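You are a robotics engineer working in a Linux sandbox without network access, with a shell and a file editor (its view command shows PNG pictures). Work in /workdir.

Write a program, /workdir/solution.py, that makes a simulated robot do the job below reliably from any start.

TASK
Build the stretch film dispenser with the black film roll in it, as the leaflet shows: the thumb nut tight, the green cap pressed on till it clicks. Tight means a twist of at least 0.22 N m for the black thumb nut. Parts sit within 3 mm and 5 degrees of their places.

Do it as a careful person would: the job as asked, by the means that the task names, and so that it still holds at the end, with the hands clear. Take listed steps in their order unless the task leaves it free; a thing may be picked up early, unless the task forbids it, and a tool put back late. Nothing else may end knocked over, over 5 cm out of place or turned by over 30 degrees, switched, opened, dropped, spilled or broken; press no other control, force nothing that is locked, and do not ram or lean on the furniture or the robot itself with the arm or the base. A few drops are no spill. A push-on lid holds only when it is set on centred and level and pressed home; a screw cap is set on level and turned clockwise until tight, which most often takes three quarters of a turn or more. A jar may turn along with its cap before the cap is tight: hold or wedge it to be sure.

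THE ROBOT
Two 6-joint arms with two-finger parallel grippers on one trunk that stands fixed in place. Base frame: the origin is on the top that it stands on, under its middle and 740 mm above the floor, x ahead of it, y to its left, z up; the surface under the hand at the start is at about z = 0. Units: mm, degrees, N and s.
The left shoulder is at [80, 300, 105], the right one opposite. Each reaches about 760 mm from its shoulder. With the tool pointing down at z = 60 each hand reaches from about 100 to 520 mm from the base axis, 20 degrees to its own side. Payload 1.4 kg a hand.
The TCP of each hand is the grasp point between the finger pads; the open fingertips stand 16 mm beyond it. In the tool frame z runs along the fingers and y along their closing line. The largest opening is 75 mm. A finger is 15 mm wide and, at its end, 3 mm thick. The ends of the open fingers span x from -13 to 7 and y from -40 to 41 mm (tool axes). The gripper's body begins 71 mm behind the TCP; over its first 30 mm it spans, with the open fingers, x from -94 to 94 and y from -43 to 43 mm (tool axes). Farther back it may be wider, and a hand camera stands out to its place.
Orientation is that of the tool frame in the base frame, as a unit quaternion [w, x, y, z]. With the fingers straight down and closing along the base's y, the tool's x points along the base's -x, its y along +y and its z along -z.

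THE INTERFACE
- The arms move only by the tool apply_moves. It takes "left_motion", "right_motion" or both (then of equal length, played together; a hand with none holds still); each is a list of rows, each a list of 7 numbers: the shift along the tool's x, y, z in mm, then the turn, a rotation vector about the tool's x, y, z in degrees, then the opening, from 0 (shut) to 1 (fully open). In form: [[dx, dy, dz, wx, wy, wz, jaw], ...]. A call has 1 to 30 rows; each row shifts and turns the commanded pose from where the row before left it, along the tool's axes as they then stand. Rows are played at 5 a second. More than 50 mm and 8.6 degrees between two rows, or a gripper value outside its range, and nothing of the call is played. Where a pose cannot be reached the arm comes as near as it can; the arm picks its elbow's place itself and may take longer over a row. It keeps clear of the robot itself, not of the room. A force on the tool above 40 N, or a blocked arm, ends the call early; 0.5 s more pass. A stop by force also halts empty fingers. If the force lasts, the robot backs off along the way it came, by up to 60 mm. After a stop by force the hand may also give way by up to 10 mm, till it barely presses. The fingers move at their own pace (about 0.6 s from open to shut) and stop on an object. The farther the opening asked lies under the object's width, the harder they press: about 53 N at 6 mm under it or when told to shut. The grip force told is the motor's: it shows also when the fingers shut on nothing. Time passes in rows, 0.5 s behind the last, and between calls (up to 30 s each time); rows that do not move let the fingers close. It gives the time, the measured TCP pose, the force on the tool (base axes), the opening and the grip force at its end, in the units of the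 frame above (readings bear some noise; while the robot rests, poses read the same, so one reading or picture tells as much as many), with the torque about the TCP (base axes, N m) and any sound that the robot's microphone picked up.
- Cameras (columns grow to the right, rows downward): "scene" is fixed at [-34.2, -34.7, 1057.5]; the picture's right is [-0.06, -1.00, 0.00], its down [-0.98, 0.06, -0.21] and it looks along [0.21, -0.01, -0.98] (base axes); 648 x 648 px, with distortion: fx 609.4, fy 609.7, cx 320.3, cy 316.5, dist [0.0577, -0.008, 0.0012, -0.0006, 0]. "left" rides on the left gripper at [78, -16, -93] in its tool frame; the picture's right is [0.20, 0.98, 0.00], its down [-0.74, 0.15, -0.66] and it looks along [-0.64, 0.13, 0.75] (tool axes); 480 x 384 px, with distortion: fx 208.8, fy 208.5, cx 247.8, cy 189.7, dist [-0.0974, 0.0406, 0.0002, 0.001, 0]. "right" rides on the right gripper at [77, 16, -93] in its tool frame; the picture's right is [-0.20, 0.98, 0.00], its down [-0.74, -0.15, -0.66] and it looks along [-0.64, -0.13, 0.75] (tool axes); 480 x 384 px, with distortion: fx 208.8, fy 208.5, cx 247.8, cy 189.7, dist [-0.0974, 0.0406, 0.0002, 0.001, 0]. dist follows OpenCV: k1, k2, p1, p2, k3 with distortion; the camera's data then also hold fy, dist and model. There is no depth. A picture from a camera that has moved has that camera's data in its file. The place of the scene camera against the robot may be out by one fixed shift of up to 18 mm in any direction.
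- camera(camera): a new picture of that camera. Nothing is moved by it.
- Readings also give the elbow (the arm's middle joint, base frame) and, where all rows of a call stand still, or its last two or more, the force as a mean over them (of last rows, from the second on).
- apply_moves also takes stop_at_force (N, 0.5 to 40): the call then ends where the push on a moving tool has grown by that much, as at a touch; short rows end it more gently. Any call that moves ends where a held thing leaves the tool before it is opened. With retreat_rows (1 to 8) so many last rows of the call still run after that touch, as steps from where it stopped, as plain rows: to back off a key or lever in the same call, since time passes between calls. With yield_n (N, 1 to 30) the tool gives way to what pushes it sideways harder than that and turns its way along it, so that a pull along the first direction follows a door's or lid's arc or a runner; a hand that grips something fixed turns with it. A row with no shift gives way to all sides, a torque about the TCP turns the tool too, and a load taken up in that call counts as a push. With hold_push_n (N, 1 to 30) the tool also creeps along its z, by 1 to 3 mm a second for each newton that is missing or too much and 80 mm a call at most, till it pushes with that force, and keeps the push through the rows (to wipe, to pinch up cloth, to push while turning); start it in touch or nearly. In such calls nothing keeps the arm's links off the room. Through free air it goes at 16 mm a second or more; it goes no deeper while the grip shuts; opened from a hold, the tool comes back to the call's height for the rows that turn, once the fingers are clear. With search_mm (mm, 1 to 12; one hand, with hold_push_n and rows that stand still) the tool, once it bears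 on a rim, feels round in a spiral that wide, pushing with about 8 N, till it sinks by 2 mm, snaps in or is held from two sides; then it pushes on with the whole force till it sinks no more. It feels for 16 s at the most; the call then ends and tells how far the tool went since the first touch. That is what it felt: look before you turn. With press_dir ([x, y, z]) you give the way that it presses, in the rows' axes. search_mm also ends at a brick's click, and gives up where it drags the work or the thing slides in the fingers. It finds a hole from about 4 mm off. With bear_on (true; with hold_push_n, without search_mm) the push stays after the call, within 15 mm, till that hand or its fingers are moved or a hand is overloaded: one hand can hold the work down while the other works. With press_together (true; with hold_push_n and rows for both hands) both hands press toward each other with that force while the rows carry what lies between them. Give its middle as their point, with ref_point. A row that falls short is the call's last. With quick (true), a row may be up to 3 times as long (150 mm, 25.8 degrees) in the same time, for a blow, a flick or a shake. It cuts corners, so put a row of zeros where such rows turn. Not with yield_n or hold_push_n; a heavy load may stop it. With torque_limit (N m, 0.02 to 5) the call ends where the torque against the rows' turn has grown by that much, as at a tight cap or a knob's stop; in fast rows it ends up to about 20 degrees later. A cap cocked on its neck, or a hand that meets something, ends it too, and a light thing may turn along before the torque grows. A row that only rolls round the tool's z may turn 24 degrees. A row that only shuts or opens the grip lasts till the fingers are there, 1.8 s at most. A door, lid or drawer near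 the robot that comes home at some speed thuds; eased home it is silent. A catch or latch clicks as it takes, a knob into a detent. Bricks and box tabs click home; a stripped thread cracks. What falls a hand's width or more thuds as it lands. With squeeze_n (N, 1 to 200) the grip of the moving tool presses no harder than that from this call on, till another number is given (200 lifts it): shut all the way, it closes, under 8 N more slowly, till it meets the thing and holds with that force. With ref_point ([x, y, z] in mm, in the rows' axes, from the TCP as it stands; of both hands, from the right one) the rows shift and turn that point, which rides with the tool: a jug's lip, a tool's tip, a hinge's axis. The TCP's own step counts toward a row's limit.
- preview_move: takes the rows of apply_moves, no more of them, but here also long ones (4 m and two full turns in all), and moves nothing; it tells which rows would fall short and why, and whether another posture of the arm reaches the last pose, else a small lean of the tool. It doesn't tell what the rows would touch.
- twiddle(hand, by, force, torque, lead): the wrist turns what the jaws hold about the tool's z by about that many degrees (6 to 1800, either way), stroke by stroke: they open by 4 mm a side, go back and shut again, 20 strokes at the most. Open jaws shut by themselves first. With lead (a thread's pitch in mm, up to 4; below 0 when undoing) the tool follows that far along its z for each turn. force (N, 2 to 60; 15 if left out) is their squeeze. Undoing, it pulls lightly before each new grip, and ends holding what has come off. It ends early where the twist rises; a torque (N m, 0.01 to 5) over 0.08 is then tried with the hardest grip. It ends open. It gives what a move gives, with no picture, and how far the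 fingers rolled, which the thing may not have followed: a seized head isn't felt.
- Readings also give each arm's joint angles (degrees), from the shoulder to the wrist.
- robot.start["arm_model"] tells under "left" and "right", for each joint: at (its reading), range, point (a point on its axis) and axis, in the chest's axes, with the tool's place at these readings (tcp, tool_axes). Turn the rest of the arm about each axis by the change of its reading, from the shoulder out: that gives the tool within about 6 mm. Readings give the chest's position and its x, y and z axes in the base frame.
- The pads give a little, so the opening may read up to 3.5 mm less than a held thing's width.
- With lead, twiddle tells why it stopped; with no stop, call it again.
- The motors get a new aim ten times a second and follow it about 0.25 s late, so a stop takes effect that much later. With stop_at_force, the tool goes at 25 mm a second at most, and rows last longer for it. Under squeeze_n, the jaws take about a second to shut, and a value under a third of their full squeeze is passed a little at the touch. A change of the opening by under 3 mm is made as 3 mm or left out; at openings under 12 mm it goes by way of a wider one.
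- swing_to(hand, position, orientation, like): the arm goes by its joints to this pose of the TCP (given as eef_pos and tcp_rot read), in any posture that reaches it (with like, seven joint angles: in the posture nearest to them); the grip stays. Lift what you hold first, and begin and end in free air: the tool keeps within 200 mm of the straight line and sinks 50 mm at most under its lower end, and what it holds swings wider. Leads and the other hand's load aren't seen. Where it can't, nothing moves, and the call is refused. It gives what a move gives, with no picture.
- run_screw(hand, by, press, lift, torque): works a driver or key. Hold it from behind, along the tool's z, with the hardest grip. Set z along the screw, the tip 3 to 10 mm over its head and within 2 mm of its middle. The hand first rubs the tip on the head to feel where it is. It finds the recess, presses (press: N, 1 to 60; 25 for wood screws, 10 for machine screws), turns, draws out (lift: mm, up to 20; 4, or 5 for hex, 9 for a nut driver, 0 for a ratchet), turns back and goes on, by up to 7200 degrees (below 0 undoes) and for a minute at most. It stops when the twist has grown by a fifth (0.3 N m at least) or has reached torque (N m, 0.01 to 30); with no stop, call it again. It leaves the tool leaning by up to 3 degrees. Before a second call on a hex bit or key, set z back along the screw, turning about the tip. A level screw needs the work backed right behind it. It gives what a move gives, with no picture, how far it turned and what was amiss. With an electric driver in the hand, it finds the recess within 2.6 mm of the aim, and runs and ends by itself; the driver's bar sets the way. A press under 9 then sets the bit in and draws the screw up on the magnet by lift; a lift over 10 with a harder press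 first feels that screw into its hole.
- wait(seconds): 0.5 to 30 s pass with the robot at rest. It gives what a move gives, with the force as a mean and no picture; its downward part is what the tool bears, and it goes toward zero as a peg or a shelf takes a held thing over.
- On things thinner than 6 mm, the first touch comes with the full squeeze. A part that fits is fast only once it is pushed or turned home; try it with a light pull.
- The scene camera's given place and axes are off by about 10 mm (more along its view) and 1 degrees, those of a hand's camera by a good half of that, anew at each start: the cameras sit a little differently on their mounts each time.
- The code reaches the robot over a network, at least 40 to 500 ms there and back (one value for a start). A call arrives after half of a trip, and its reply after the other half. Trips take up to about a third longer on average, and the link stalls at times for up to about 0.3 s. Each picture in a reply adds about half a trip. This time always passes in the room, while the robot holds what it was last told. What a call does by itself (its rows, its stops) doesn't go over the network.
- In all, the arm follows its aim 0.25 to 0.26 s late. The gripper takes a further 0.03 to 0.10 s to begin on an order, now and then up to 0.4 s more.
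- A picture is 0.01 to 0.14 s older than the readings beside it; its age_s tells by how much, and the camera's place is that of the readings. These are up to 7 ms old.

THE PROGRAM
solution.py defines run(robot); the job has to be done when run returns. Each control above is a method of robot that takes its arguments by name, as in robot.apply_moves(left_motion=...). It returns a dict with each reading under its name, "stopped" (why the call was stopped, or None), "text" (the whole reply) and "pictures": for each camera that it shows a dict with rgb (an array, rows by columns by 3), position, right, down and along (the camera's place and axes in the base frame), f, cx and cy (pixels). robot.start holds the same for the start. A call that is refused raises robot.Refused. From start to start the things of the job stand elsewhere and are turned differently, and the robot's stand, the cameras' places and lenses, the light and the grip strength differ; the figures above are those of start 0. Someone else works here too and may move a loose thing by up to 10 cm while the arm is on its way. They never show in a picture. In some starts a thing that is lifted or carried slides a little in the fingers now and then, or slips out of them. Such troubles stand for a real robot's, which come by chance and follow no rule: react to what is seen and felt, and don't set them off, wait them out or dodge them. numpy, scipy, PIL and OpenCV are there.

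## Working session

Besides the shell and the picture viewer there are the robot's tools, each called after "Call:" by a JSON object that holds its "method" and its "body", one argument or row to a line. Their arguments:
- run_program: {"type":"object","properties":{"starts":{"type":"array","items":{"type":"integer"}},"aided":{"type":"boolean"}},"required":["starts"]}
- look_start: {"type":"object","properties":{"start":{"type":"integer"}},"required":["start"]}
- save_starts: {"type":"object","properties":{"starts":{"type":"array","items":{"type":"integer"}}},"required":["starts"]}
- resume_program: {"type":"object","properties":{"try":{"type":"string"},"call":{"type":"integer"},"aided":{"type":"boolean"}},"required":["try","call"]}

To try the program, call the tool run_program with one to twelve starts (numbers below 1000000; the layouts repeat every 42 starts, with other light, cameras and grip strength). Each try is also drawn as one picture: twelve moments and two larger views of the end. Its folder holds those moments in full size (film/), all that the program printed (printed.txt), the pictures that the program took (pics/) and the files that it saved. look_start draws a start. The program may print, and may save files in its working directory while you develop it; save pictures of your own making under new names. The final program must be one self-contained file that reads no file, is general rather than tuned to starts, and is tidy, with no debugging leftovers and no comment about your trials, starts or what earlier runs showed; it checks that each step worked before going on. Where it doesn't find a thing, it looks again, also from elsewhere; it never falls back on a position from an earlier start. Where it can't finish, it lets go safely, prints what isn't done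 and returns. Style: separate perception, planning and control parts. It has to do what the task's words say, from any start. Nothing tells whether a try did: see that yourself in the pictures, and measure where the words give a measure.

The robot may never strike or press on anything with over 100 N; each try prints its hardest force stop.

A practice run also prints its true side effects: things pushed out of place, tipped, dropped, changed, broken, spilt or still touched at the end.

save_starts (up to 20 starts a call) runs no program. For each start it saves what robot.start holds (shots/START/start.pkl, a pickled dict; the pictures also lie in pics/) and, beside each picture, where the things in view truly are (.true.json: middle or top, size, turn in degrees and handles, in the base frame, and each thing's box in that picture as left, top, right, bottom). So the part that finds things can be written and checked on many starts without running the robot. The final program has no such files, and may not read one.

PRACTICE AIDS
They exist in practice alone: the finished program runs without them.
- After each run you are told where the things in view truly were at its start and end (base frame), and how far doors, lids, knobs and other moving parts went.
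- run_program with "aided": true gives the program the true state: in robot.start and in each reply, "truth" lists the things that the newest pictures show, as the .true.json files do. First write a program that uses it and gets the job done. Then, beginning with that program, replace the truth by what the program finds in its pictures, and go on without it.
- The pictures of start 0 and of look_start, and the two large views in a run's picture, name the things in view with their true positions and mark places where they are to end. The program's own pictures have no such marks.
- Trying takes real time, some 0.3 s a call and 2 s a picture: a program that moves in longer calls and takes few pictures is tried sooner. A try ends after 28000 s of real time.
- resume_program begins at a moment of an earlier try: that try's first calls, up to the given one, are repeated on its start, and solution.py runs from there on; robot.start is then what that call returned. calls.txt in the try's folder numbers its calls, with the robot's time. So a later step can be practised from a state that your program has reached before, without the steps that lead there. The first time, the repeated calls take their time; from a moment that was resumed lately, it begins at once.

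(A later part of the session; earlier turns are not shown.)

```bash
cd /workdir && cat src/s0* src/s1*
```

```text
"""Builds the stretch film dispenser with two arms.

Parts: geometry, knowledge (sizes of the kit and the hand), perception, planning, control, the job.
Poses are 4 x 4 matrices in the base frame; lengths are in mm and angles in degrees.
"""
from collections import namedtuple
from copy import copy
from dataclasses import dataclass, field, replace
from functools import cached_property, lru_cache
from itertools import product

import cv2
import numpy as np
from scipy import ndimage
from scipy.linalg import block_diag
from scipy.spatial import cKDTree
from scipy.spatial.distance import cdist
from scipy.spatial.transform import Rotation

# ======================================================================================
# Geometry
# ======================================================================================

UP = np.array([0.0, 0.0, 1.0])


def unit(v):
    v = np.asarray(v, float)
    return v / (np.linalg.norm(v, axis=-1, keepdims=True) + 1e-12)


def turn(rotvec):
    """Rotation matrix of a rotation vector."""
    return cv2.Rodrigues(np.radians(np.asarray(rotvec, float)))[0]


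def rotvec(rotation):
    return Rotation.from_matrix(rotation).as_rotvec(degrees=True)


def pose(position=(0, 0, 0), rotation=None):
    result = np.eye(4)
    result[:3, 3] = position
    if rotation is not None:
        result[:3, :3] = rotation
    return result


def twist(v):
    """Pose of a shift v[:3] and a rotation vector v[3:]."""
    return pose(v[:3], turn(v[3:]))


def untwist(frame):
    return np.r_[frame[:3, 3], rotvec(frame[:3, :3])]


def inverse(frame):
    return pose(-frame[:3, :3].T @ frame[:3, 3], frame[:3, :3].T)


def carry(frame, points):
    """Points given in a frame, expressed in that frame's parent."""
    return np.asarray(points, float) @ frame[:3, :3].T + frame[:3, 3]


def shifted(frame, shift):
    return pose(shift) @ frame


def raised(frame, rise):
    return shifted(frame, rise * UP)


def turned_about(frame, point, rotation):
    """The frame after a rotation vector is applied about a point, both in the base frame."""
    matrix = turn(rotation)
    return pose(point - matrix @ point, matrix) @ frame


def between(start, goal, share):
    rotation = turn(share * rotvec(goal[:3, :3] @ start[:3, :3].T)) @ start[:3, :3]
    return pose(start[:3, 3] + share * (goal[:3, 3] - start[:3, 3]), rotation)


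def leaning(heading, tilt):
    """Tool axes with a level closing line and the fingers leaning from straight down toward a heading."""
    return turn([0, 0, heading]) @ turn([0, -tilt, 0]) @ np.diag([-1.0, 1.0, -1.0])


def bearing(v):
    return float(np.degrees(np.arctan2(v[1], v[0])))


def angle_between(a, b):
    return float(np.degrees(np.arccos(np.clip(unit(a) @ unit(b), -1, 1))))


def wrapped(angle, period=360.0):
    return (angle + period / 2) % period - period / 2


def rotation_onto(a, b):
    """Shortest rotation vector that takes direction a onto direction b."""
    return unit(np.cross(a, b)) * angle_between(a, b)


def beads(*knots):
    """Spheres (x, y, z, radius) strung along a line through such spheres."""
    strings = []
    for a, b in zip(np.array(knots, float), np.array(knots[1:], float)):
        strings.append(np.linspace(a, b, int(np.ceil(np.linalg.norm(b[:3] - a[:3]) / max(5, (a[3] + b[3]) / 2))) + 1))
    return np.concatenate(strings)


def carried_beads(frame, spheres):
    return np.c_[carry(frame, spheres[:, :3]), spheres[:, 3:]]


class Chain:
    """Kinematics of one arm: a swing, three parallel pitch joints, and two wrist joints whose axes meet."""

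    JOINTS = [0, 1, 3, 4, 5, 6]
    LEAST_BEND = 20.0

    def __init__(self, start, side):
        model = start["arm_model"][side]
        chest = np.array(start["chest position"], float)
        self.rest = np.array(model["at"], float)[self.JOINTS]
        self.limits = np.array(model["range"], float)[self.JOINTS]
        self.points = np.array(model["point"], float)[self.JOINTS] + chest
        self.axes = unit(np.array(model["axis"], float)[self.JOINTS])
        self.points[4] += self.axes[4] * ((self.points[5] - self.points[4]) @ self.axes[4])
        self.tool = pose(chest + model["tcp"], Rotation.from_matrix(np.array(model["tool_axes"]).T).as_matrix())
        self.wrist = carry(inverse(self.tool), self.points[4])
        self.foot = self.points[0] * (1, 1, 0)
        plane = (self.points - self.foot) @ turn([0, 0, bearing(self.points[4] - self.foot)])
        self.shoulder = plane[1, [0, 2]]
        self.lengths = np.linalg.norm(np.diff(plane[1:5, [0, 2]], axis=0), axis=1)
        self.signs = np.sign([self.axes[0, 2], 1, 1, 1, self.axes[4, 0], -self.axes[5, 2]])
        self.zero = self.rest - self.signs * self.bends(self.tool)

    def forward(self, joints):
        """The tool's pose, and a point and the axis of every joint."""
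        rotation, shift, points, axes = np.eye(3), np.zeros(3), [], []
        for point, axis, change in zip(self.points, self.axes, joints - self.rest):
            points.append(rotation @ point + shift)
            axes.append(rotation @ axis)
            rotation = rotation @ turn(axis * change)
            shift = points[-1] - rotation @ point
        return pose(shift, rotation) @ self.tool, np.array(points), np.array(axes)

    def bends(self, goal):
        """The angles between the links for a tool pose, with the elbow up."""
        wrist = carry(goal, self.wrist) - self.foot
        swing = bearing(wrist)
        local = turn([0, 0, -swing]) @ goal[:3, :3]
        hand = np.arctan2(local[0, 2], local[2, 2]) % (2 * np.pi)
        upper, fore, drop = self.lengths
        reach = (np.hypot(*wrist[:2]), wrist[2]) - self.shoulder - drop * np.array([np.sin(hand), np.cos(hand)])
        elbow = np.arccos(np.clip((reach @ reach - upper ** 2 - fore ** 2) / (2 * upper * fore), -1, 1))
        lift = np.arctan2(*reach) - np.arctan2(fore * np.sin(elbow), upper + fore * np.cos(elbow))
        across = np.array([-np.cos(hand), 0, np.sin(hand)]) @ local
        return np.r_[swing, np.degrees([lift, elbow, hand - lift - elbow, np.arcsin(local[1, 2]),
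                                        np.arctan2(across[1], -across[0])])]

    def solve(self, goal):
        return wrapped(self.zero + self.signs * self.bends(goal))

    def room(self, joints):
        """How far the joint that is nearest to an end of its range, or the elbow to being straight, is from it."""
        elbow = joints[2] - self.zero[2] - self.LEAST_BEND
        return float(min((joints - self.limits[:, 0]).min(), (self.limits[:, 1] - joints).min(), elbow))

    def radial(self, point):
        """The heading from the arm's foot toward a point."""
        return bearing(np.asarray(point)[:2] - self.foot[:2])

    def eased(self, frame, room=6.0):
        """The pose, drawn in as far as the elbow needs it and leaned outward as far as the wrist needs it."""
        outward, across, _ = turn(self.radial(frame[:3, 3]) * UP).T
        for _ in range(24):
            joints = self.solve(frame)
            excess = joints[3] - self.limits[3, 1] + room
            if excess > 0.2:
                frame = turned_about(frame, frame[:3, 3], -min(excess, 15) * across)
            elif joints[2] - self.zero[2] < self.LEAST_BEND + 2 * room:
                frame = shifted(frame, -8 * outward)
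            else:
                break
        return frame
from s0_geometry import *  # BUILD: drop

# ======================================================================================
# Knowledge: the shapes of the kit and of the hand
# ======================================================================================

# Samples on the edges of a body: place, direction, a direction toward the body's inside, the way in
# which the colour changes on going inside (zeros: any way), and how much each sample counts.
Edges = namedtuple("Edges", "points along inward tint weight")

ANY = (0.0, 0.0, 0.0)
DARKER = (-0.58, -0.58, -0.58)
REDDER = (1.0, 0.0, 0.0)
BLUER = (0.0, 0.0, 1.0)


def edges_of(points, along, inward, tint=ANY, weight=1.0):
    points = np.asarray(points, float)
    spread = [np.broadcast_to(np.asarray(v, float), points.shape) for v in (along, inward, tint)]
    return Edges(points, *spread, np.broadcast_to(np.asarray(weight, float), len(points)))


def joined(groups):
    return Edges(*(np.concatenate(column) for column in zip(*groups)))


def line_edges(a, b, step, inward, tint=ANY, weight=1.0):
    a, b = np.asarray(a, float), np.asarray(b, float)
    count = max(1, round(np.linalg.norm(b - a) / step))
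    return edges_of(a + np.outer((np.arange(count) + 0.5) / count, b - a), unit(b - a), inward, tint, weight)


@dataclass(frozen=True)
class Round:
    """An upright cylinder. top, side and foot weigh its upper rim, its outline and its lower rim."""

    radius: float
    low: float
    high: float
    centre: tuple = (0.0, 0.0)
    top: float = 1.0
    side: float = 1.0
    foot: float = 1.0
    tint: tuple = ANY

    def hull(self):
        rim = np.add(polygon(self.radius, 16), self.centre)
        return np.concatenate([np.c_[rim, np.full(len(rim), height)] for height in (self.low, self.high)])

    def distance(self, points):
        radial = np.hypot(points[..., 0] - self.centre[0], points[..., 1] - self.centre[1]) - self.radius
        return upright_distance(radial, points[..., 2], self.low, self.high)

    def span(self, eye, rays, grow):
        """Where the lines eye + s * rays enter and leave the solid, grown by some mm."""
        offset = eye[:2] - self.centre
        a = (rays[:, :2] ** 2).sum(1) + 1e-12
        b = rays[:, :2] @ offset
        root = b * b - a * (offset @ offset - (self.radius + grow) ** 2)
        half = np.sqrt(np.maximum(root, 0))
        enter, leave = slab_span(eye[2], rays[:, 2], self.low - grow, self.high + grow)
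        return np.maximum(enter, (-b - half) / a), np.where(root > 0, np.minimum(leave, (half - b) / a), -np.inf)

    def edges(self, eye, step):
        offset = eye[:2] - self.centre
        facing = np.arctan2(offset[1], offset[0])
        graze = np.arccos(min(self.radius / (np.linalg.norm(offset) + 1e-9), 1.0))
        count = int(np.clip(2 * np.pi * self.radius / step, 10, 48))
        angles = facing + 2 * np.pi * (np.arange(count) + 0.5) / count
        out = np.c_[np.cos(angles), np.sin(angles), np.zeros(count)]
        rim = self.radius * out + (*self.centre, 0)
        along = np.cross(UP, out)
        groups = [edges_of(rim + self.high * UP, along, -out, self.tint, self.top),
                  edges_of(rim + self.low * UP, along, -out, self.tint, self.foot)]
        for angle in (facing - graze, facing + graze):
            out = np.array([np.cos(angle), np.sin(angle), 0.0])
            foot = self.radius * out + (*self.centre, 0)
            groups.append(line_edges(foot + self.low * UP, foot + self.high * UP, step, -out, self.tint, self.side))
        return joined(groups)


@dataclass(frozen=True)
class Prism:
    """An upright prism over a convex outline, whose corners run counterclockwise. Weights as for Round."""

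    outline: tuple
    low: float
    high: float
    top: float = 1.0
    side: float = 0.0
    foot: float = 0.0
    tint: tuple = ANY
    bevel: float = 0.0

    @cached_property
    def corners(self):
        return np.c_[self.outline, np.zeros(len(self.outline))]

    @cached_property
    def walls(self):
        """The outward normals of the walls, each of which starts at a corner, and their distances from the axis."""
        normals = np.cross(unit(np.roll(self.corners, -1, axis=0) - self.corners), UP)
        return normals, (normals * self.corners).sum(1)

    def hull(self):
        return np.concatenate([self.corners + self.low * UP, self.corners + self.high * UP])

    def distance(self, points):
        normals, offsets = self.walls
        return upright_distance((points @ normals.T - offsets).max(-1), points[..., 2], self.low, self.high)

    def span(self, eye, rays, grow):
        grow -= self.bevel
        spans = [slab_span(eye @ normal, rays @ normal, -1e6, offset + grow) for normal, offset in zip(*self.walls)]
        spans.append(slab_span(eye[2], rays[:, 2], self.low - grow, self.high + grow))
        return np.max([s[0] for s in spans], axis=0), np.min([s[1] for s in spans], axis=0)

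    def edges(self, eye, step):
        normals, offsets = self.walls
        behind, above, groups = offsets - normals @ eye, eye[2] - self.high, []
        for k, (a, b, inward) in enumerate(zip(self.corners, np.roll(self.corners, -1, axis=0), -normals)):
            facing = unit(behind[k] * UP - above * inward if behind[k] > 0 < above else UP - inward)
            upper = self.high * UP + self.bevel * (inward - UP + facing)
            for shift, weight in ((upper, self.top), (self.low * UP, self.foot)):
                groups.append(line_edges(a + shift, b + shift, step, inward, self.tint, weight))
            if behind[k] * behind[k - 1] < 0:
                groups.append(line_edges(a + self.low * UP, a + self.high * UP, step, -unit(a), self.tint, self.side))
        return joined(groups)


def rectangle(x, y):
    return (x, y), (-x, y), (-x, -y), (x, -y)


def polygon(radius, count):
    return tuple((radius * np.cos(angle), radius * np.sin(angle)) for angle in 2 * np.pi * np.arange(count) / count)


def upright_distance(aside, height, low, high):
    """Signed distance from an upright solid, for points that lie so far outside its walls at these heights."""
    axial = np.maximum(low - height, height - high)
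    return np.hypot(np.maximum(aside, 0), np.maximum(axial, 0)) + np.minimum(np.maximum(aside, axial), 0)


def slab_span(start, slope, low, high):
    slope = np.where(np.abs(slope) < 1e-9, 1e-9, slope)
    first, second = (low - start) / slope, (high - start) / slope
    return np.minimum(first, second), np.maximum(first, second)


@dataclass(frozen=True)
class Body:
    """A rigid thing: solids, and marks (flat rims, such as the mouths of holes) that only show."""

    name: str
    solids: tuple
    marks: tuple = ()

    @property
    def height(self):
        return max(solid.high for solid in self.solids)

    @cached_property
    def hull(self):
        return np.concatenate([solid.hull() for solid in self.solids])

    def distance(self, points):
        return np.min([solid.distance(points) for solid in self.solids], axis=0)

    def hides(self, eye, points, grow):
        """Which points lie behind this body as seen from the eye, all in the body's frame."""
        hidden = np.zeros(len(points), bool)
        for solid in self.solids:
            enter, leave = solid.span(eye, points - eye, grow)
            hidden |= (enter < leave) & (enter < 1) & (leave > 0)
        return hidden

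    def edges(self, eye, step):
        found = joined([item.edges(eye, step) for item in self.solids + self.marks])
        keep = (found.weight > 0) & ~self.hides(eye, found.points, -0.15)
        return Edges(*(column[keep] for column in found))


def mouth(radius, height, centre=(0.0, 0.0), tint=DARKER, weight=1.0):
    return Round(radius, height, height, centre, top=weight, side=0, foot=0, tint=tint)


# The base's own y runs from the post to the spindle.
SPINDLE, POST = (0.0, 43.0), (0.0, -43.0)
SPINDLE_TOP, POST_TOP = 196.0, 180.0
BASE = Body("dispenser base", (
    Prism(rectangle(54.5, 95), 0, 16.7, tint=BLUER, bevel=1.7),
    Round(3.85, 18, SPINDLE_TOP - 1.5, SPINDLE, top=0.5, foot=0.5),
    Round(3.85, 37, POST_TOP - 1.5, POST, top=0.5, foot=0),
    Round(8.6, 18, 37, POST, top=0.5, side=0.5, foot=0.5)))
BOARD = Body("wooden board", (Prism(rectangle(85.3, 75.3), 0, 7.1, tint=REDDER),))
BASE_TOP, BOARD_TOP = 18.0, 8.0


class Fingers:
    """The two fingers at one opening, in the tool's frame."""

    OUTER = np.array([(6.45, 3.23, 14), (6.45, 7.5, -10), (6.55, 18.9, -38), (6.7, 22.1, -46)])
    INNER = np.array([(-7.4, 0.25, 14), (-16.7, 0.26, 4), (-28.8, 1.0, -10), (-56.5, 2.9, -40)])
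    TIP = np.array([(6.9, 0.7, 16), (6.9, 1.7, 16)])
    HULLS = (np.array([(6.5, 0, 16), (6.5, 3, 16), (-5.5, 0, 16), (-5.5, 3, 16), (6.5, 0, -10), (6.5, 7.5, -10),
                       (-29, 1, -10), (-29, 7.5, -10)]),
             np.array([(6.5, 0, -10), (6.5, 7.5, -10), (-29, 1, -10), (-29, 7.5, -10), (6.5, 1, -64), (6.5, 33, -64),
                       (-78, 3, -64), (-78, 24, -64)]))

    def __init__(self, gap):
        self.gap = gap

    def placed(self, points, side):
        return (points + (0, self.gap / 2, 0)) * (1, side, 1)

    def hides(self, eye, points, grow):
        return np.zeros(len(points), bool)

    def edges(self, eye, step):
        groups = []
        for side in (1, -1):
            outlines = [(self.OUTER, (0, -side, 0)), (self.TIP, (0, 0, -1))]
            if self.gap / 2 - side * eye[1] > 15:
                outlines.append((self.INNER, (0, side, 0)))
            for outline, inward in outlines:
                corners = self.placed(outline, side)
                groups += [line_edges(a, b, step, inward, DARKER) for a, b in zip(corners, corners[1:])]
        return joined(groups)

    def hulls(self):
        slides = np.array([(x, y, z) for x in (6, -94) for y in (-72, 72) for z in (-63, -110)], float)
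        return [self.placed(hull, side) for hull in self.HULLS for side in (1, -1)] + [slides]


@lru_cache(maxsize=None)
def hand_beads(side, gap):
    """Spheres in the tool's frame that fill the fingers, and others that fill the rest of the hand."""
    near = np.array([(5, 1.5, 14.5, 1.5), (3, 3.7, -10, 3.7), (-3, 10, -38, 9.5), (-8, 17, -60, 15)])
    far = np.array([(-4, 1.5, 14.5, 1.5), (-25, 4, -10, 3.7), (-50, 10, -40, 8), (-70, 14, -58, 11)])
    finger = np.concatenate([beads(*near), beads(*far), beads(*(near + far) / 2)]) + (0, gap / 2, 0, 0)
    half, aside = max(gap / 2 + 25, 36), 15 if side == "right" else -15
    slides = [beads((x, -half, -71, 12), (x, half, -71, 12)) for x in (-6, -32, -58, -84)]
    motor = beads((-44, 0, -100, 33), (-44, 0, -166, 36))
    camera = beads((-16, 0, -122, 14), (70, aside, -115, 14), (87, aside, -103, 24))
    return np.concatenate([finger, finger * (1, -1, 1, 1)]), np.concatenate(slides + [motor, camera])


def link_beads(chain, joints):
    """Spheres in the base frame that fill an arm from its foot to its elbow, and others from there to its hand."""
    _, (_, shoulder, elbow, wrist, hand, _), axes = chain.forward(joints)
    motor = hand - 55 * axes[4]
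    return (beads((*chain.foot + 25 * UP, 48), (*shoulder, 46), (*elbow, 46)),
            beads((*elbow, 52), (*wrist, 42), (*motor, 38), (*hand, 38)))


def foot_beads(chain):
    """Spheres that fill an arm's foot and the room that the robot keeps free over its plate."""
    plate = beads((-20, -65, 0, 42), (15, -65, 0, 42), (15, 65, 0, 42), (-20, 65, 0, 42))
    return np.concatenate([plate, beads((0, 0, 25, 48), (0, 0, 110, 48))]) + (*chain.foot, 0)


MAST = beads((0, 0, 0, 52), (0, 0, 50, 36), (0, 0, 130, 34), (-90, 0, 480, 30), (-200, 0, 900, 30))

GREENER = (-0.7, 0.15, -0.7)
HOLE = 4.5
CORK = Body("cork brake disc", (Round(27, 0, 10, foot=0.5),), (mouth(HOLE, 10),))
YELLOW = Body("yellow core plug", (Round(29, 0, 9, foot=0.5), Round(18, 9, 21, top=0, foot=0.5),
                                   Round(16, 21, 28, side=0, foot=0)), (mouth(HOLE, 28),))
ROLL = Body("black film roll", (Round(28, 2.5, 102.5, foot=0.5), Round(22.3, 0, 105, side=0, foot=0)),
            (mouth(19, 105), mouth(28, 102.5, weight=0)))
RED = Body("red core plug", (Round(29, 19, 28), Round(18, 7, 19, top=0, foot=0),
                             Round(16, 0, 7, top=0, side=0, foot=0.5), Round(11, 28, 36, foot=0.5)), (mouth(HOLE, 36),))
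ROLLER = Body("white guide roller", (Round(13, 0, 123, foot=0.5),))
BAR = Body("bridge bar", (Prism(rectangle(62, 14), 0, 10, foot=0.5),), (mouth(5, 10, (43, 0)), mouth(5, 10, (-43, 0))))
COLLAR = Body("brass collar", (Round(11, 0, 12, foot=0.5),), (mouth(5, 12),))
NUT = Body("black thumb nut", (Prism(polygon(20, 8), 7, 20, side=1, foot=1), Round(10, 0, 7, top=0, foot=0.5)), (mouth(4, 20),))
CAP = Body("green end cap", (Round(9, 0, 15, top=0.7, tint=GREENER),))

# A colour is a set of windows, each with a range for the logarithms of red to green, of blue to green
# and of the brightness, all taken relative to the mat's.
MAT = (((-0.08, 0.08), (-0.08, 0.08), (-0.85, 0.5)),)
BLUE = (((-0.6, 0.15), (0.26, 0.9), (-1.6, 0.8)),)
TAN = (((0.33, 0.65), (-0.4, -0.08), (-0.6, 0.8)),)
LEMON = (((0.28, 0.62), (-3.0, -0.42), (-0.5, 0.9)),)
BLACK = (((-0.25, 0.4), (-0.3, 0.4), (-4.0, -0.85)),)
SCARLET = (((0.62, 3.0), (-0.16, 0.25), (-3.0, 0.5)),)
WHITE = (((0.14, 0.36), (-0.07, 0.25), (-0.6, 1.6)),)
BRASS = (((0.15, 0.62), (-1.6, -0.32), (-1.5, 1.2)),)
CHARCOAL = BLACK + (((0.1, 0.32), (0.05, 0.27), (-1.0, -0.2)),)
GREEN = (((-1.5, -0.17), (-1.0, -0.11), (-1.4, 0.9)),)


@dataclass(frozen=True)
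class Part:
    """One part of the kit.

    seat: where its foot comes to rest on the base. entries: the heights at which it has to go over something.
    width, hold: how wide it is between the fingers, and how high up they take it.
    tilt: the best lean of the hand from its axis. drop: how far it may slide down by itself.
    reversible: both of its ends are alike. oblong: it has to point along the base's y.
    """

    body: Body
    colour: tuple
    seat: tuple
    entries: tuple
    width: float
    hold: float
    tilt: float
    drop: float
    reversible: bool = False
    oblong: bool = False

    @property
    def name(self):
        return self.body.name

    @property
    def angular(self):
        return isinstance(self.body.solids[0], Prism)


PARTS = (
    Part(CORK, TAN, (*SPINDLE, 18), (SPINDLE_TOP,), width=54, hold=5, tilt=34, drop=165, reversible=True),
    Part(YELLOW, LEMON, (*SPINDLE, 28), (SPINDLE_TOP,), width=58, hold=5, tilt=30, drop=155),
    Part(ROLL, BLACK, (*SPINDLE, 38), (SPINDLE_TOP, 56), width=56, hold=85, tilt=38, drop=8, reversible=True),
    Part(RED, SCARLET, (*SPINDLE, 125), (SPINDLE_TOP,), width=58, hold=24, tilt=32, drop=20),
    Part(ROLLER, WHITE, (*POST, 38), (POST_TOP,), width=26, hold=72, tilt=35, drop=60, reversible=True),
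    Part(BAR, WHITE, (0, 0, 161), (SPINDLE_TOP, POST_TOP), width=28, hold=6, tilt=32, drop=8, reversible=True,
         oblong=True),
    Part(COLLAR, BRASS, (*SPINDLE, 171), (SPINDLE_TOP,), width=22, hold=6, tilt=30, drop=12, reversible=True),
    Part(NUT, CHARCOAL, (*SPINDLE, 190), (SPINDLE_TOP,), width=40, hold=13, tilt=28, drop=2),
    Part(CAP, GREEN, (*POST, 172), (POST_TOP,), width=18, hold=9, tilt=25, drop=3),
)
NUT_HOME, PITCH, CAP_HEIGHT = 183.0, 1.25, 17.0
```

```bash
cd /workdir && cat src/s2* src/s3*
```

```text
from s1_models import *  # BUILD: drop

# ======================================================================================
# Perception: pictures and the fitting of bodies to them
# ======================================================================================


# What is read of one arm: the tool's pose, the joint angles and the opening.
Stance = namedtuple("Stance", "frame joints gap")


def grown(mask, border):
    return cv2.dilate(mask, cv2.getStructuringElement(cv2.MORPH_ELLIPSE, (2 * border + 1,) * 2))


class View:
    """One picture, its lens, and the camera's pose as told. Points are in the camera's frame."""

    def __init__(self, name, picture, stance):
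        self.name, self.stance = name, stance
        self.rgb = np.asarray(picture["rgb"], np.float32)
        self.size = np.array(self.rgb.shape[1::-1])
        self.focal = np.array([picture["f"], picture.get("fy", picture["f"])], float)
        self.centre = np.array([picture["cx"], picture["cy"]], float)
        self.distortion = np.array(picture.get("dist", np.zeros(5)), float)
        axes = np.column_stack([picture["right"], picture["down"], picture["along"]])
        self.told = pose(picture["position"], Rotation.from_matrix(axes).as_matrix())
        self.covered = np.zeros(self.rgb.shape[:2], np.uint8)
        self.mat, self.shade, self.painted = None, 0.0, {}

    @property
    def open_handed(self):
        return self.name in self.stance and self.stance[self.name].gap > 70

    def project(self, points):
        depth = np.maximum(points[..., 2], 1e-3)
        x, y = np.clip(points[..., 0] / depth, -2, 2), np.clip(points[..., 1] / depth, -2, 2)
        k1, k2, p1, p2, k3 = self.distortion
        r2 = x * x + y * y
        gain = 1 + r2 * (k1 + r2 * (k2 + r2 * k3))
        bent = np.stack([x * gain + 2 * p1 * x * y + p2 * (r2 + 2 * x * x),
                         y * gain + 2 * p2 * x * y + p1 * (r2 + 2 * y * y)], axis=-1)
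        return bent * self.focal + self.centre

    def shows(self, pixels, border=3, covered=True):
        """Which pixels lie in the picture and not behind the robot."""
        inside = ((pixels >= border) & (pixels <= self.size - 1 - border)).all(-1)
        return inside & (self.at(self.covered, pixels) == 0) if covered else inside

    def at(self, image, pixels):
        index = np.clip(np.rint(pixels), 0, self.size - 1).astype(int)
        return image[index[..., 1], index[..., 0]]

    def silhouette(self, hulls=(), spheres=(), border=0):
        """A mask of convex hulls of points and of spheres, grown by some pixels."""
        mask = np.zeros_like(self.covered)
        for hull in hulls:
            points = np.linspace(hull[:, None], hull[None], 4).reshape(-1, 3)
            points = points[points[:, 2] > 5]
            if len(points):
                cv2.fillConvexPoly(mask, cv2.convexHull(np.rint(self.project(points)).astype(np.int32)), 1)
        for *centre, radius in spheres:
            if centre[2] > radius + 50:
                pixel = self.project(np.array(centre)).astype(int).tolist()
                cv2.circle(mask, pixel, int(radius / centre[2] * self.focal[0]), 1, -1)
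        return grown(mask, border)

    @cached_property
    def tones(self):
        red, green, blue = np.moveaxis(np.log(cv2.GaussianBlur(self.rgb, (0, 0), 0.7) + 8), -1, 0)
        return np.dstack([red - green, blue - green, green])

    def likeness(self, colour):
        """For each pixel, from 0 to 1, how well it has a colour, which the hand's shade may have darkened."""
        if colour not in self.painted:
            tones, softness = self.tones - self.mat, np.float32([0.06, 0.06, 0.2])
            windows = np.float32(np.subtract(colour, ((0, 0), (0, 0), (self.shade, 0))))
            inside = [np.minimum(tones - window[:, 0], window[:, 1] - tones) / softness for window in windows]
            self.painted[colour] = np.clip(np.min(inside, axis=-1).max(0) + 0.5, 0, 1)
        return self.painted[colour]

    def sketch(self):
        """A copy that shows nothing but where the colours of the board and of the base are."""
        sketch = copy(self)
        sketch.rgb = 40 + 120 * np.dstack([self.likeness(TAN), 0 * self.covered, self.likeness(BLUE)])
        return sketch

    def outline(self, frame, edges):
        """Pixels of a body's edge samples and their normals toward the inside."""
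        points = carry(frame, edges.points)
        pixels = self.project(points)
        along = unit(self.project(points + 0.1 * edges.along @ frame[:3, :3].T) - pixels)
        normals = along[..., ::-1] * (1, -1)
        inward = self.project(points + 0.1 * edges.inward @ frame[:3, :3].T) - pixels
        return pixels, normals * np.where((inward * normals).sum(-1) < 0, -1, 1)[..., None]

    def strengths(self, pixels, normals, tints, reach):
        """Offsets along the normals, and how much of an edge of the wanted tint lies at each."""
        offsets = np.arange(-reach - 1, reach + 1.01, 0.5)
        total = 0
        for aside in (-1.5, -0.5, 0.5, 1.5):
            places = (pixels + aside * normals[:, ::-1] * (1, -1))[:, None] + offsets[:, None] * normals[:, None]
            places = places.astype(np.float32)
            total = total + cv2.remap(self.rgb, places[..., 0], places[..., 1], cv2.INTER_CUBIC,
                                      borderMode=cv2.BORDER_REPLICATE) / 4
        slope = (total[:, 4:] - total[:, :-4] + total[:, 3:-1] - total[:, 1:-3]) / 3
        slope /= 2 * np.sqrt(np.maximum(total.mean(1, keepdims=True), 0) + 10)
        tinted = np.maximum((slope * tints[:, None]).sum(2), 0)
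        return offsets[2:-2], np.where(tints.any(1)[:, None], tinted, np.linalg.norm(slope, axis=2))

    def agreement(self, pixels, normals, edges, shifts):
        """How well edge samples meet the picture's edges when they are all shifted alike, for many shifts."""
        smooth = cv2.GaussianBlur(np.sqrt(self.rgb + 10), (0, 0), 1.3)
        slopes = np.stack([cv2.Sobel(smooth, -1, 1, 0), cv2.Sobel(smooth, -1, 0, 1)], axis=-1) / 8
        total = np.zeros(shifts.shape[:-1])
        for pixel, normal, tint, weight in zip(pixels, normals, edges.tint, edges.weight):
            across = self.at(slopes, pixel + shifts) @ normal
            total += weight * np.clip(across @ tint if tint.any() else np.linalg.norm(across, axis=-1), -0.2, 0.6)
        return total

    def nearest_edges(self, pixels, normals, tints, spread):
        """For each sample, the offset and the strength of the likeliest edge within about spread pixels."""
        offsets, strength = self.strengths(pixels, normals, tints, int(2 * spread + 2))
        left, middle, right = strength[:, :-2], strength[:, 1:-1], strength[:, 2:]
        peaks = middle * ((middle >= left) & (middle >= right))
        best = (np.sqrt(peaks) * np.exp(-0.5 * (offsets[1:-1] / (1.8 * spread)) ** 2)).argmax(1)
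        left, middle, right, peak = (a[np.arange(len(best)), best] for a in (left, middle, right, peaks))
        refined = np.clip(0.25 * (right - left) / np.maximum(2 * middle - left - right, 1e-6), -0.5, 0.5)
        return offsets[1:-1][best] + refined, peak


# The fitted values, their covariance and how well they explain the picture;
# per body, the number of samples that met an edge, and of all its visible samples.
Fit = namedtuple("Fit", "values covariance merit met count")


class Scene:
    """Bodies to be laid on the edges of one picture.

    place(values) gives the poses of the bodies, then of the blockers, in the camera's frame.
    mean and covariance are what is known of the values beforehand.
    """

    SAMPLE_PIXELS = 5.0
    EDGE_NOISE, SWELLING = 0.55, 0.35
    FAINT_EDGE = 0.45

    def __init__(self, view, bodies, blockers, place, mean, covariance):
        self.view, self.bodies, self.blockers, self.place = view, bodies, blockers, place
        self.mean, self.covariance = mean, covariance
        self.prior = np.linalg.inv(covariance)

    def visible(self, frames, number):
        """The edge samples of one body that nothing hides, and their pixels and normals."""
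        view, body, frame = self.view, self.bodies[number], frames[number]
        eye = inverse(frame)[:3, 3]
        edges = body.edges(eye, self.SAMPLE_PIXELS * np.linalg.norm(eye) / view.focal[0])
        pixels, normals = view.outline(frame, edges)
        points = carry(frame, edges.points)
        keep = view.shows(pixels, covered=not isinstance(body, Fingers)) & (points[:, 2] > 20)
        for other, (blocker, place) in enumerate(zip(self.bodies + self.blockers, frames)):
            if other != number:
                local = inverse(place)
                margin = 1.5 * np.linalg.norm(local[:3, 3]) / view.focal[0]
                keep &= ~blocker.hides(local[:3, 3], carry(local, points), margin)
        return Edges(*(column[keep] for column in edges)), pixels[keep], normals[keep]

    def samples(self, values):
        """All visible samples: their edges, pixels, normals and bodies, and how their pixels follow the values."""
        frames = self.place(values)
        edges, pixels, normals = zip(*(self.visible(frames, number) for number in range(len(self.bodies))))
        owner = np.concatenate([np.full(len(own), number) for number, own in enumerate(pixels)])
        pixels = np.concatenate(pixels)
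        moved = np.array([np.concatenate([carry(frame, own.points) for frame, own in zip(self.place(nudged), edges)])
                          for nudged in values + 0.01 * np.eye(len(values))])
        slopes = 100 * (self.view.project(moved) - pixels).transpose(1, 2, 0)
        return joined(edges), pixels, np.concatenate(normals), owner, slopes

    def refine(self, values, spreads=(2.5, 1.5, 1.0, 0.8)):
        """Moves the values till the samples lie on the nearest edges. Each outline may also swell or shrink a little."""
        size, bodies = len(values), np.eye(len(self.bodies))
        prior = information = block_diag(self.prior, bodies / self.SWELLING ** 2)
        merit, met, count = 0.0, np.zeros(len(bodies)), np.zeros(len(bodies))
        for spread in spreads:
            edges, pixels, normals, owner, slopes = self.samples(values)
            if len(pixels) == 0:
                break
            offsets, strength = self.view.nearest_edges(pixels, normals, edges.tint, spread)
            jacobian = np.c_[(slopes * normals[:, :, None]).sum(1), bodies[owner]]
            trust = edges.weight * np.minimum(strength / self.FAINT_EDGE, 1) ** 2
            step, pull = np.zeros(len(prior)), np.r_[self.prior @ (self.mean - values), np.zeros(len(bodies))]
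            for scale in (2.0, 1.2, 0.8, 0.6, 0.5):
                weight = trust / (1 + ((offsets - jacobian @ step) / (scale * spread)) ** 2) / self.EDGE_NOISE ** 2
                information = prior + jacobian.T @ (jacobian * weight[:, None])
                step = np.linalg.solve(information, jacobian.T @ (weight * offsets) + pull)
            values = values + step[:size]
            misses = np.abs(offsets - jacobian @ step)
            met = np.bincount(owner, edges.weight * (misses < 0.8) * (strength > self.FAINT_EDGE / 2), len(self.bodies))
            count = np.bincount(owner, edges.weight, len(self.bodies))
            surprise = (values - self.mean) @ self.prior @ (values - self.mean)
            merit = (trust * np.exp(-2 * misses ** 2) - 0.3 * edges.weight).sum() - 0.3 * surprise
        return Fit(values, np.linalg.inv(information)[:size, :size], merit, met, count)

    def search(self, leading, spreads=(4.0, 2.5, 1.5, 1.0, 0.8), tries=3):
        """Slides the outline of the leading bodies, or of all, over the picture and refines from the best places."""
        edges, pixels, normals, owner, slopes = self.samples(self.mean)
        slid = owner < (leading or len(self.bodies))
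        edges, pixels, normals, slopes = Edges(*(column[slid] for column in edges)), pixels[slid], normals[slid], slopes[slid]
        if len(pixels) < 6:
            return self.refine(self.mean)
        middle = slopes.mean(0)
        doubt = middle @ self.covariance @ middle.T
        reach = np.clip(3 * np.sqrt(np.diag(doubt)), 3, 70).astype(int)
        shifts = np.mgrid[-reach[0]:reach[0] + 1:1.5, -reach[1]:reach[1] + 1:1.5].transpose(1, 2, 0)
        agreement = self.view.agreement(pixels, normals, edges, shifts)
        peaks = np.argwhere(agreement == ndimage.maximum_filter(agreement, 5))
        peaks = sorted(map(tuple, peaks), key=lambda peak: -agreement[peak])[:tries]
        starts = [self.mean + self.covariance @ middle.T @ np.linalg.solve(doubt, shifts[peak]) for peak in peaks]
        return max((self.refine(start, spreads) for start in starts), key=lambda fit: fit.merit)
from s2_vision import *  # BUILD: drop

# ======================================================================================
# Perception: where the hands, the cameras and the fixtures truly are
# ======================================================================================

SIDES = ("left", "right")


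@dataclass(eq=False)
class Placed:
    """A body at a pose.

    Each column of doubt is one standard deviation of that pose, as a twist in the body's own frame.
    support tells, from 0 to 1, how well the pictures bear the pose out.
    """

    body: Body
    frame: np.ndarray
    doubt: np.ndarray = field(default_factory=lambda: np.zeros((6, 0)))
    support: float = 0.0

    @property
    def position(self):
        return self.frame[:3, 3]

    @property
    def axis(self):
        return self.frame[:3, 2]

    @property
    def middle(self):
        return carry(self.frame, (0, 0, self.body.height / 2))

    @property
    def lean(self):
        return angle_between(self.axis, UP)

    def twists(self, shifts, turns):
        """Columns of doubt for shifts and for turns through the middle, both given as vectors in the base frame."""
        lever, rotation = -self.body.height / 2 * UP, self.frame[:3, :3]
        columns = [np.r_[shift, 0, 0, 0] for shift in shifts @ rotation if shift.any()]
        columns += [np.r_[np.cross(np.radians(angle), lever), angle] for angle in turns @ rotation if angle.any()]
        return np.array(columns).T

    def doubted(self, shifts, turns):
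        """The thing with these doubts along the base's axes and about them."""
        return replace(self, doubt=self.twists(np.diag(shifts), np.diag(turns)))

    def seen_from(self, eye):
        """The thing with added doubt in what one picture tells badly: its distance and its lean toward the eye."""
        sight = unit([self.middle - eye])
        return replace(self, doubt=np.c_[self.doubt, self.twists(2 * sight, 2.5 * unit(np.cross(sight, UP)))])

    def upright(self):
        lowest = carry(self.frame, self.body.hull)[:, 2].min()
        return replace(self, frame=pose((*self.middle[:2], lowest), turn(bearing(self.frame[:, 0]) * UP)))

    def flipped(self):
        return replace(self, frame=self.frame @ twist([0, 0, self.body.height, 180, 0, 0]))

    def aside(self, places):
        """How far places on the bench lie outside the thing's outline."""
        outline = cv2.convexHull(np.float32(np.round(carry(self.frame, self.body.hull)[:, :2], 2)))[:, 0]
        return Prism(outline, -1e6, 1e6).distance(np.insert(np.asarray(places, float)[..., :2], 2, 0, axis=-1))

    def hulls(self, camera, items=None):
        """The corners of the body's solids, or of other items of it, in a camera's frame."""
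        frame = inverse(camera) @ self.frame
        return [carry(frame, item.hull()) for item in (self.body.solids if items is None else items)]


class Calibration:
    """A Kalman filter over the errors of the arms and cameras and over the places of the two fixtures.

    An arm's errors are an offset of each joint, the sag of the three pitch joints and a shift of its foot.
    """

    ARM = [1.5, 1.5, 1.5, 2.5, 2.5, 3.0] + [1.5, 0.8, 0.8] + [2.0, 2.0, 3.0]
    HAND_CAMERA = [4, 4, 7, 0.45, 0.45, 0.45]
    PRIOR = {"left arm": ARM, "right arm": ARM, "left": HAND_CAMERA, "right": HAND_CAMERA,
             "scene": [14, 14, 18, 0.9, 0.9, 0.9], BASE.name: [15, 15, 4], BOARD.name: [15, 15, 4]}
    TREMOR = [0.9, 0.9, 0.9, 0.2, 0.2, 0.2]
    SEAT_TREMOR = [0.15, 0.15, 0.3, 0.05, 0.05, 0.05]
    HAND_MASS_CENTRE = (-44, 0, -110)

    def __init__(self, chains):
        self.chains = chains
        ends = np.cumsum([len(doubts) for doubts in self.PRIOR.values()])
        self.index = {name: np.arange(end - len(doubts), end) for (name, doubts), end in zip(self.PRIOR.items(), ends)}
        self.values = np.zeros(ends[-1])
        self.covariance = np.diag(np.concatenate(list(self.PRIOR.values())) ** 2.0)
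        self.fixtures = {}

    def twin(self):
        twin = copy(self)
        twin.values, twin.covariance, twin.fixtures = self.values.copy(), self.covariance.copy(), dict(self.fixtures)
        return twin

    def arm_error(self, side, joints, values=None):
        """The motion that takes the tool from where it is read to where it is."""
        errors = (self.values if values is None else values)[self.index[side + " arm"]]
        read, points, axes = self.chains[side].forward(joints)
        arms = carry(read, self.HAND_MASS_CENTRE) - points[1:4]
        levers = (arms[:, 0] * axes[1:4, 1] - arms[:, 1] * axes[1:4, 0]) / 300
        sag = np.r_[0, errors[6:9] * levers, 0, 0]
        return shifted(self.chains[side].forward(joints + errors[:6] + sag)[0], errors[9:]) @ inverse(read)

    def tool(self, side, stance):
        return self.arm_error(side, stance[side].joints) @ stance[side].frame

    def seat(self, name, values=None):
        """How a camera sits askew on its mount."""
        return twist((self.values if values is None else values)[self.index[name]])

    def camera(self, view, values=None):
        told = view.told @ self.seat(view.name, values)
        return self.arm_error(view.name, view.stance[view.name].joints, values) @ told if view.name in SIDES else told

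    def fixture(self, body, values=None):
        x, y, yaw = (self.values if values is None else values)[self.index[body.name]]
        return self.fixtures[body] @ twist([x, y, 0, 0, 0, yaw])

    def set_fixture(self, body, frame):
        """Starts a fixture's estimate afresh."""
        rows = self.index[body.name]
        self.fixtures[body] = frame
        self.values[rows] = self.covariance[rows] = self.covariance[:, rows] = 0
        self.loosen(body, self.PRIOR[body.name])

    def loosen(self, body, doubts):
        """Allows for a fixture having been shifted and turned."""
        rows = self.index[body.name]
        self.covariance[rows, rows] += np.square(doubts)

    def cover(self, view, depth=np.inf):
        """Marks where the robot hides things in a picture that lie at some depth."""
        world, hulls, spheres = inverse(self.camera(view)), [], [MAST]
        for side, stance in view.stance.items():
            tool = self.tool(side, view.stance)
            fingers = [carry(world @ tool, hull) for hull in Fingers(stance.gap).hulls()]
            spheres += link_beads(self.chains[side], stance.joints)
            if side != view.name:
                fingers = [hull for hull in fingers if 60 < hull[:, 2].mean() < depth]
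                spheres.append(carried_beads(tool, hand_beads(side, round(stance.gap))[1]))
            hulls += fingers
        spheres = carried_beads(world, np.concatenate(spheres) + (0, 0, 0, 6))
        view.covered = view.silhouette(hulls, spheres[spheres[:, 2] < depth + 20], 3 if depth == np.inf else 2)

    def fit(self, view, things=(), blockers=(), fixtures=None, fingers=False, on_base=False):
        """Sets up the fit of things, fixtures and fingers to one picture. on_base: the things go with the base."""
        fixtures = list(self.fixtures if fixtures is None else fixtures)
        return PictureFit(self, view, list(things), list(blockers), fixtures, fingers, on_base)

    def calibrate(self, views, blockers, needed=None):
        """Learns from pictures of the fixtures, the most telling first. Tells how many show the needed ones."""
        def plain(view):
            return (view.likeness(BLUE) + view.likeness(TAN)).sum() / view.focal[0] ** 2

        pending = sorted(views, key=lambda view: (view.name in SIDES, -plain(view)))
        for least in (0.7, 0.55):
            for view in list(pending):
                self.cover(view)
                fit = self.fit(view, blockers=blockers, fingers=view.open_handed).search_by_colour()
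                share, count = fit.support(*(needed or fit.fixtures))
                if share > least and count > 30:
                    self.adopt(fit)
                    pending.remove(view)
        return len(views) - len(pending)

    def adopt(self, fitted):
        """Takes over what a fit tells about the robot and the fixtures."""
        known, count = fitted.known, len(fitted.known)
        before = self.covariance[np.ix_(known, known)]
        gain = np.linalg.solve(before, self.covariance[known]).T
        self.values += gain @ (fitted.result.values[:count] - self.values[known])
        self.covariance -= gain @ (before - fitted.result.covariance[:count, :count]) @ gain.T


class PictureFit:
    """The fit of one picture. Its unknowns are some of the calibration's, a tremor, and the things' poses."""

    def __init__(self, calibration, view, things, blockers, fixtures, fingers, on_base):
        self.calibration, self.view, self.things, self.fixtures = calibration, view, things, fixtures
        self.blockers = blockers + [Placed(body, calibration.fixture(body))
                                    for body in calibration.fixtures if body not in fixtures]
        self.fingers = [Fingers(view.stance[view.name].gap)] if fingers else []
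        self.anchor = calibration.fixture(BASE) if on_base else None
        names = [view.name] + [side + " arm" for side in SIDES if side == view.name] + [body.name for body in fixtures]
        self.known = np.concatenate([calibration.index[name] for name in names])
        ends = len(self.known) + 12 + np.cumsum([0] + [thing.doubt.shape[1] for thing in things])
        self.own = [np.arange(first, end) for first, end in zip(ends, ends[1:])]
        doubts = np.r_[calibration.TREMOR, calibration.SEAT_TREMOR, np.ones(ends[-1] - ends[0])]
        self.mean = np.r_[calibration.values[self.known], np.zeros(len(doubts))]
        self.covariance = block_diag(calibration.covariance[np.ix_(self.known, self.known)], np.diag(doubts ** 2))
        self.result = None

    def place(self, values):
        """The poses of the things, the fixtures, the fingers and the blockers in the camera's frame."""
        calibration, view = self.calibration, self.view
        state, tremor = calibration.values.copy(), values[len(self.known):]
        state[self.known] = values[:len(self.known)]
        world = carrier = inverse(calibration.camera(view, state) @ twist(tremor[:6]))
        if self.anchor is not None:
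            carrier = world @ calibration.fixture(BASE, state) @ inverse(self.anchor)
        seated = view.told @ calibration.seat(view.name, state) @ twist(tremor[6:12])
        return ([carrier @ thing.frame @ twist(thing.doubt @ values[own]) for thing, own in zip(self.things, self.own)]
                + [world @ calibration.fixture(body, state) for body in self.fixtures]
                + [inverse(seated) @ view.stance[view.name].frame for _ in self.fingers]
                + [carrier @ thing.frame for thing in self.blockers])

    def scene(self, view):
        fitted = [thing.body for thing in self.things] + self.fixtures + self.fingers
        return Scene(view, fitted, [thing.body for thing in self.blockers], self.place, self.mean, self.covariance)

    def search(self, **options):
        self.result = self.scene(self.view).search(len(self.things) or None, **options)
        return self

    def refine(self):
        self.result = self.scene(self.view).refine(self.mean)
        return self

    def search_by_colour(self):
        """Lays the fixtures on their colours first, which works from far off, and then on their edges."""
        rough = self.scene(self.view.sketch()).search(None, spreads=(12.0, 8.0, 5.0, 3.0, 2.0), tries=2)
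        self.result = self.scene(self.view).refine(rough.values, (3.0, 2.0, 1.5, 1.0, 0.8))
        return self

    def found(self):
        """The first thing as fitted: set against the base if it goes with that, else against the camera."""
        frames, own, result = self.place(self.result.values), self.own[0], self.result
        camera = self.calibration.camera(self.view)
        if self.anchor is not None:
            camera = self.calibration.fixture(BASE) @ inverse(frames[len(self.things) + self.fixtures.index(BASE)])
        doubt = self.things[0].doubt @ np.linalg.cholesky(result.covariance[np.ix_(own, own)])
        return Placed(self.things[0].body, camera @ frames[0], doubt, result.met[0] / max(result.count[0], 12))

    def support(self, *fixtures):
        """The share and the number of some fixtures' edge samples that met an edge."""
        rows = [len(self.things) + self.fixtures.index(body) for body in fixtures]
        met = self.result.met[rows].sum()
        return met / max(self.result.count[rows].sum(), 1), met
```

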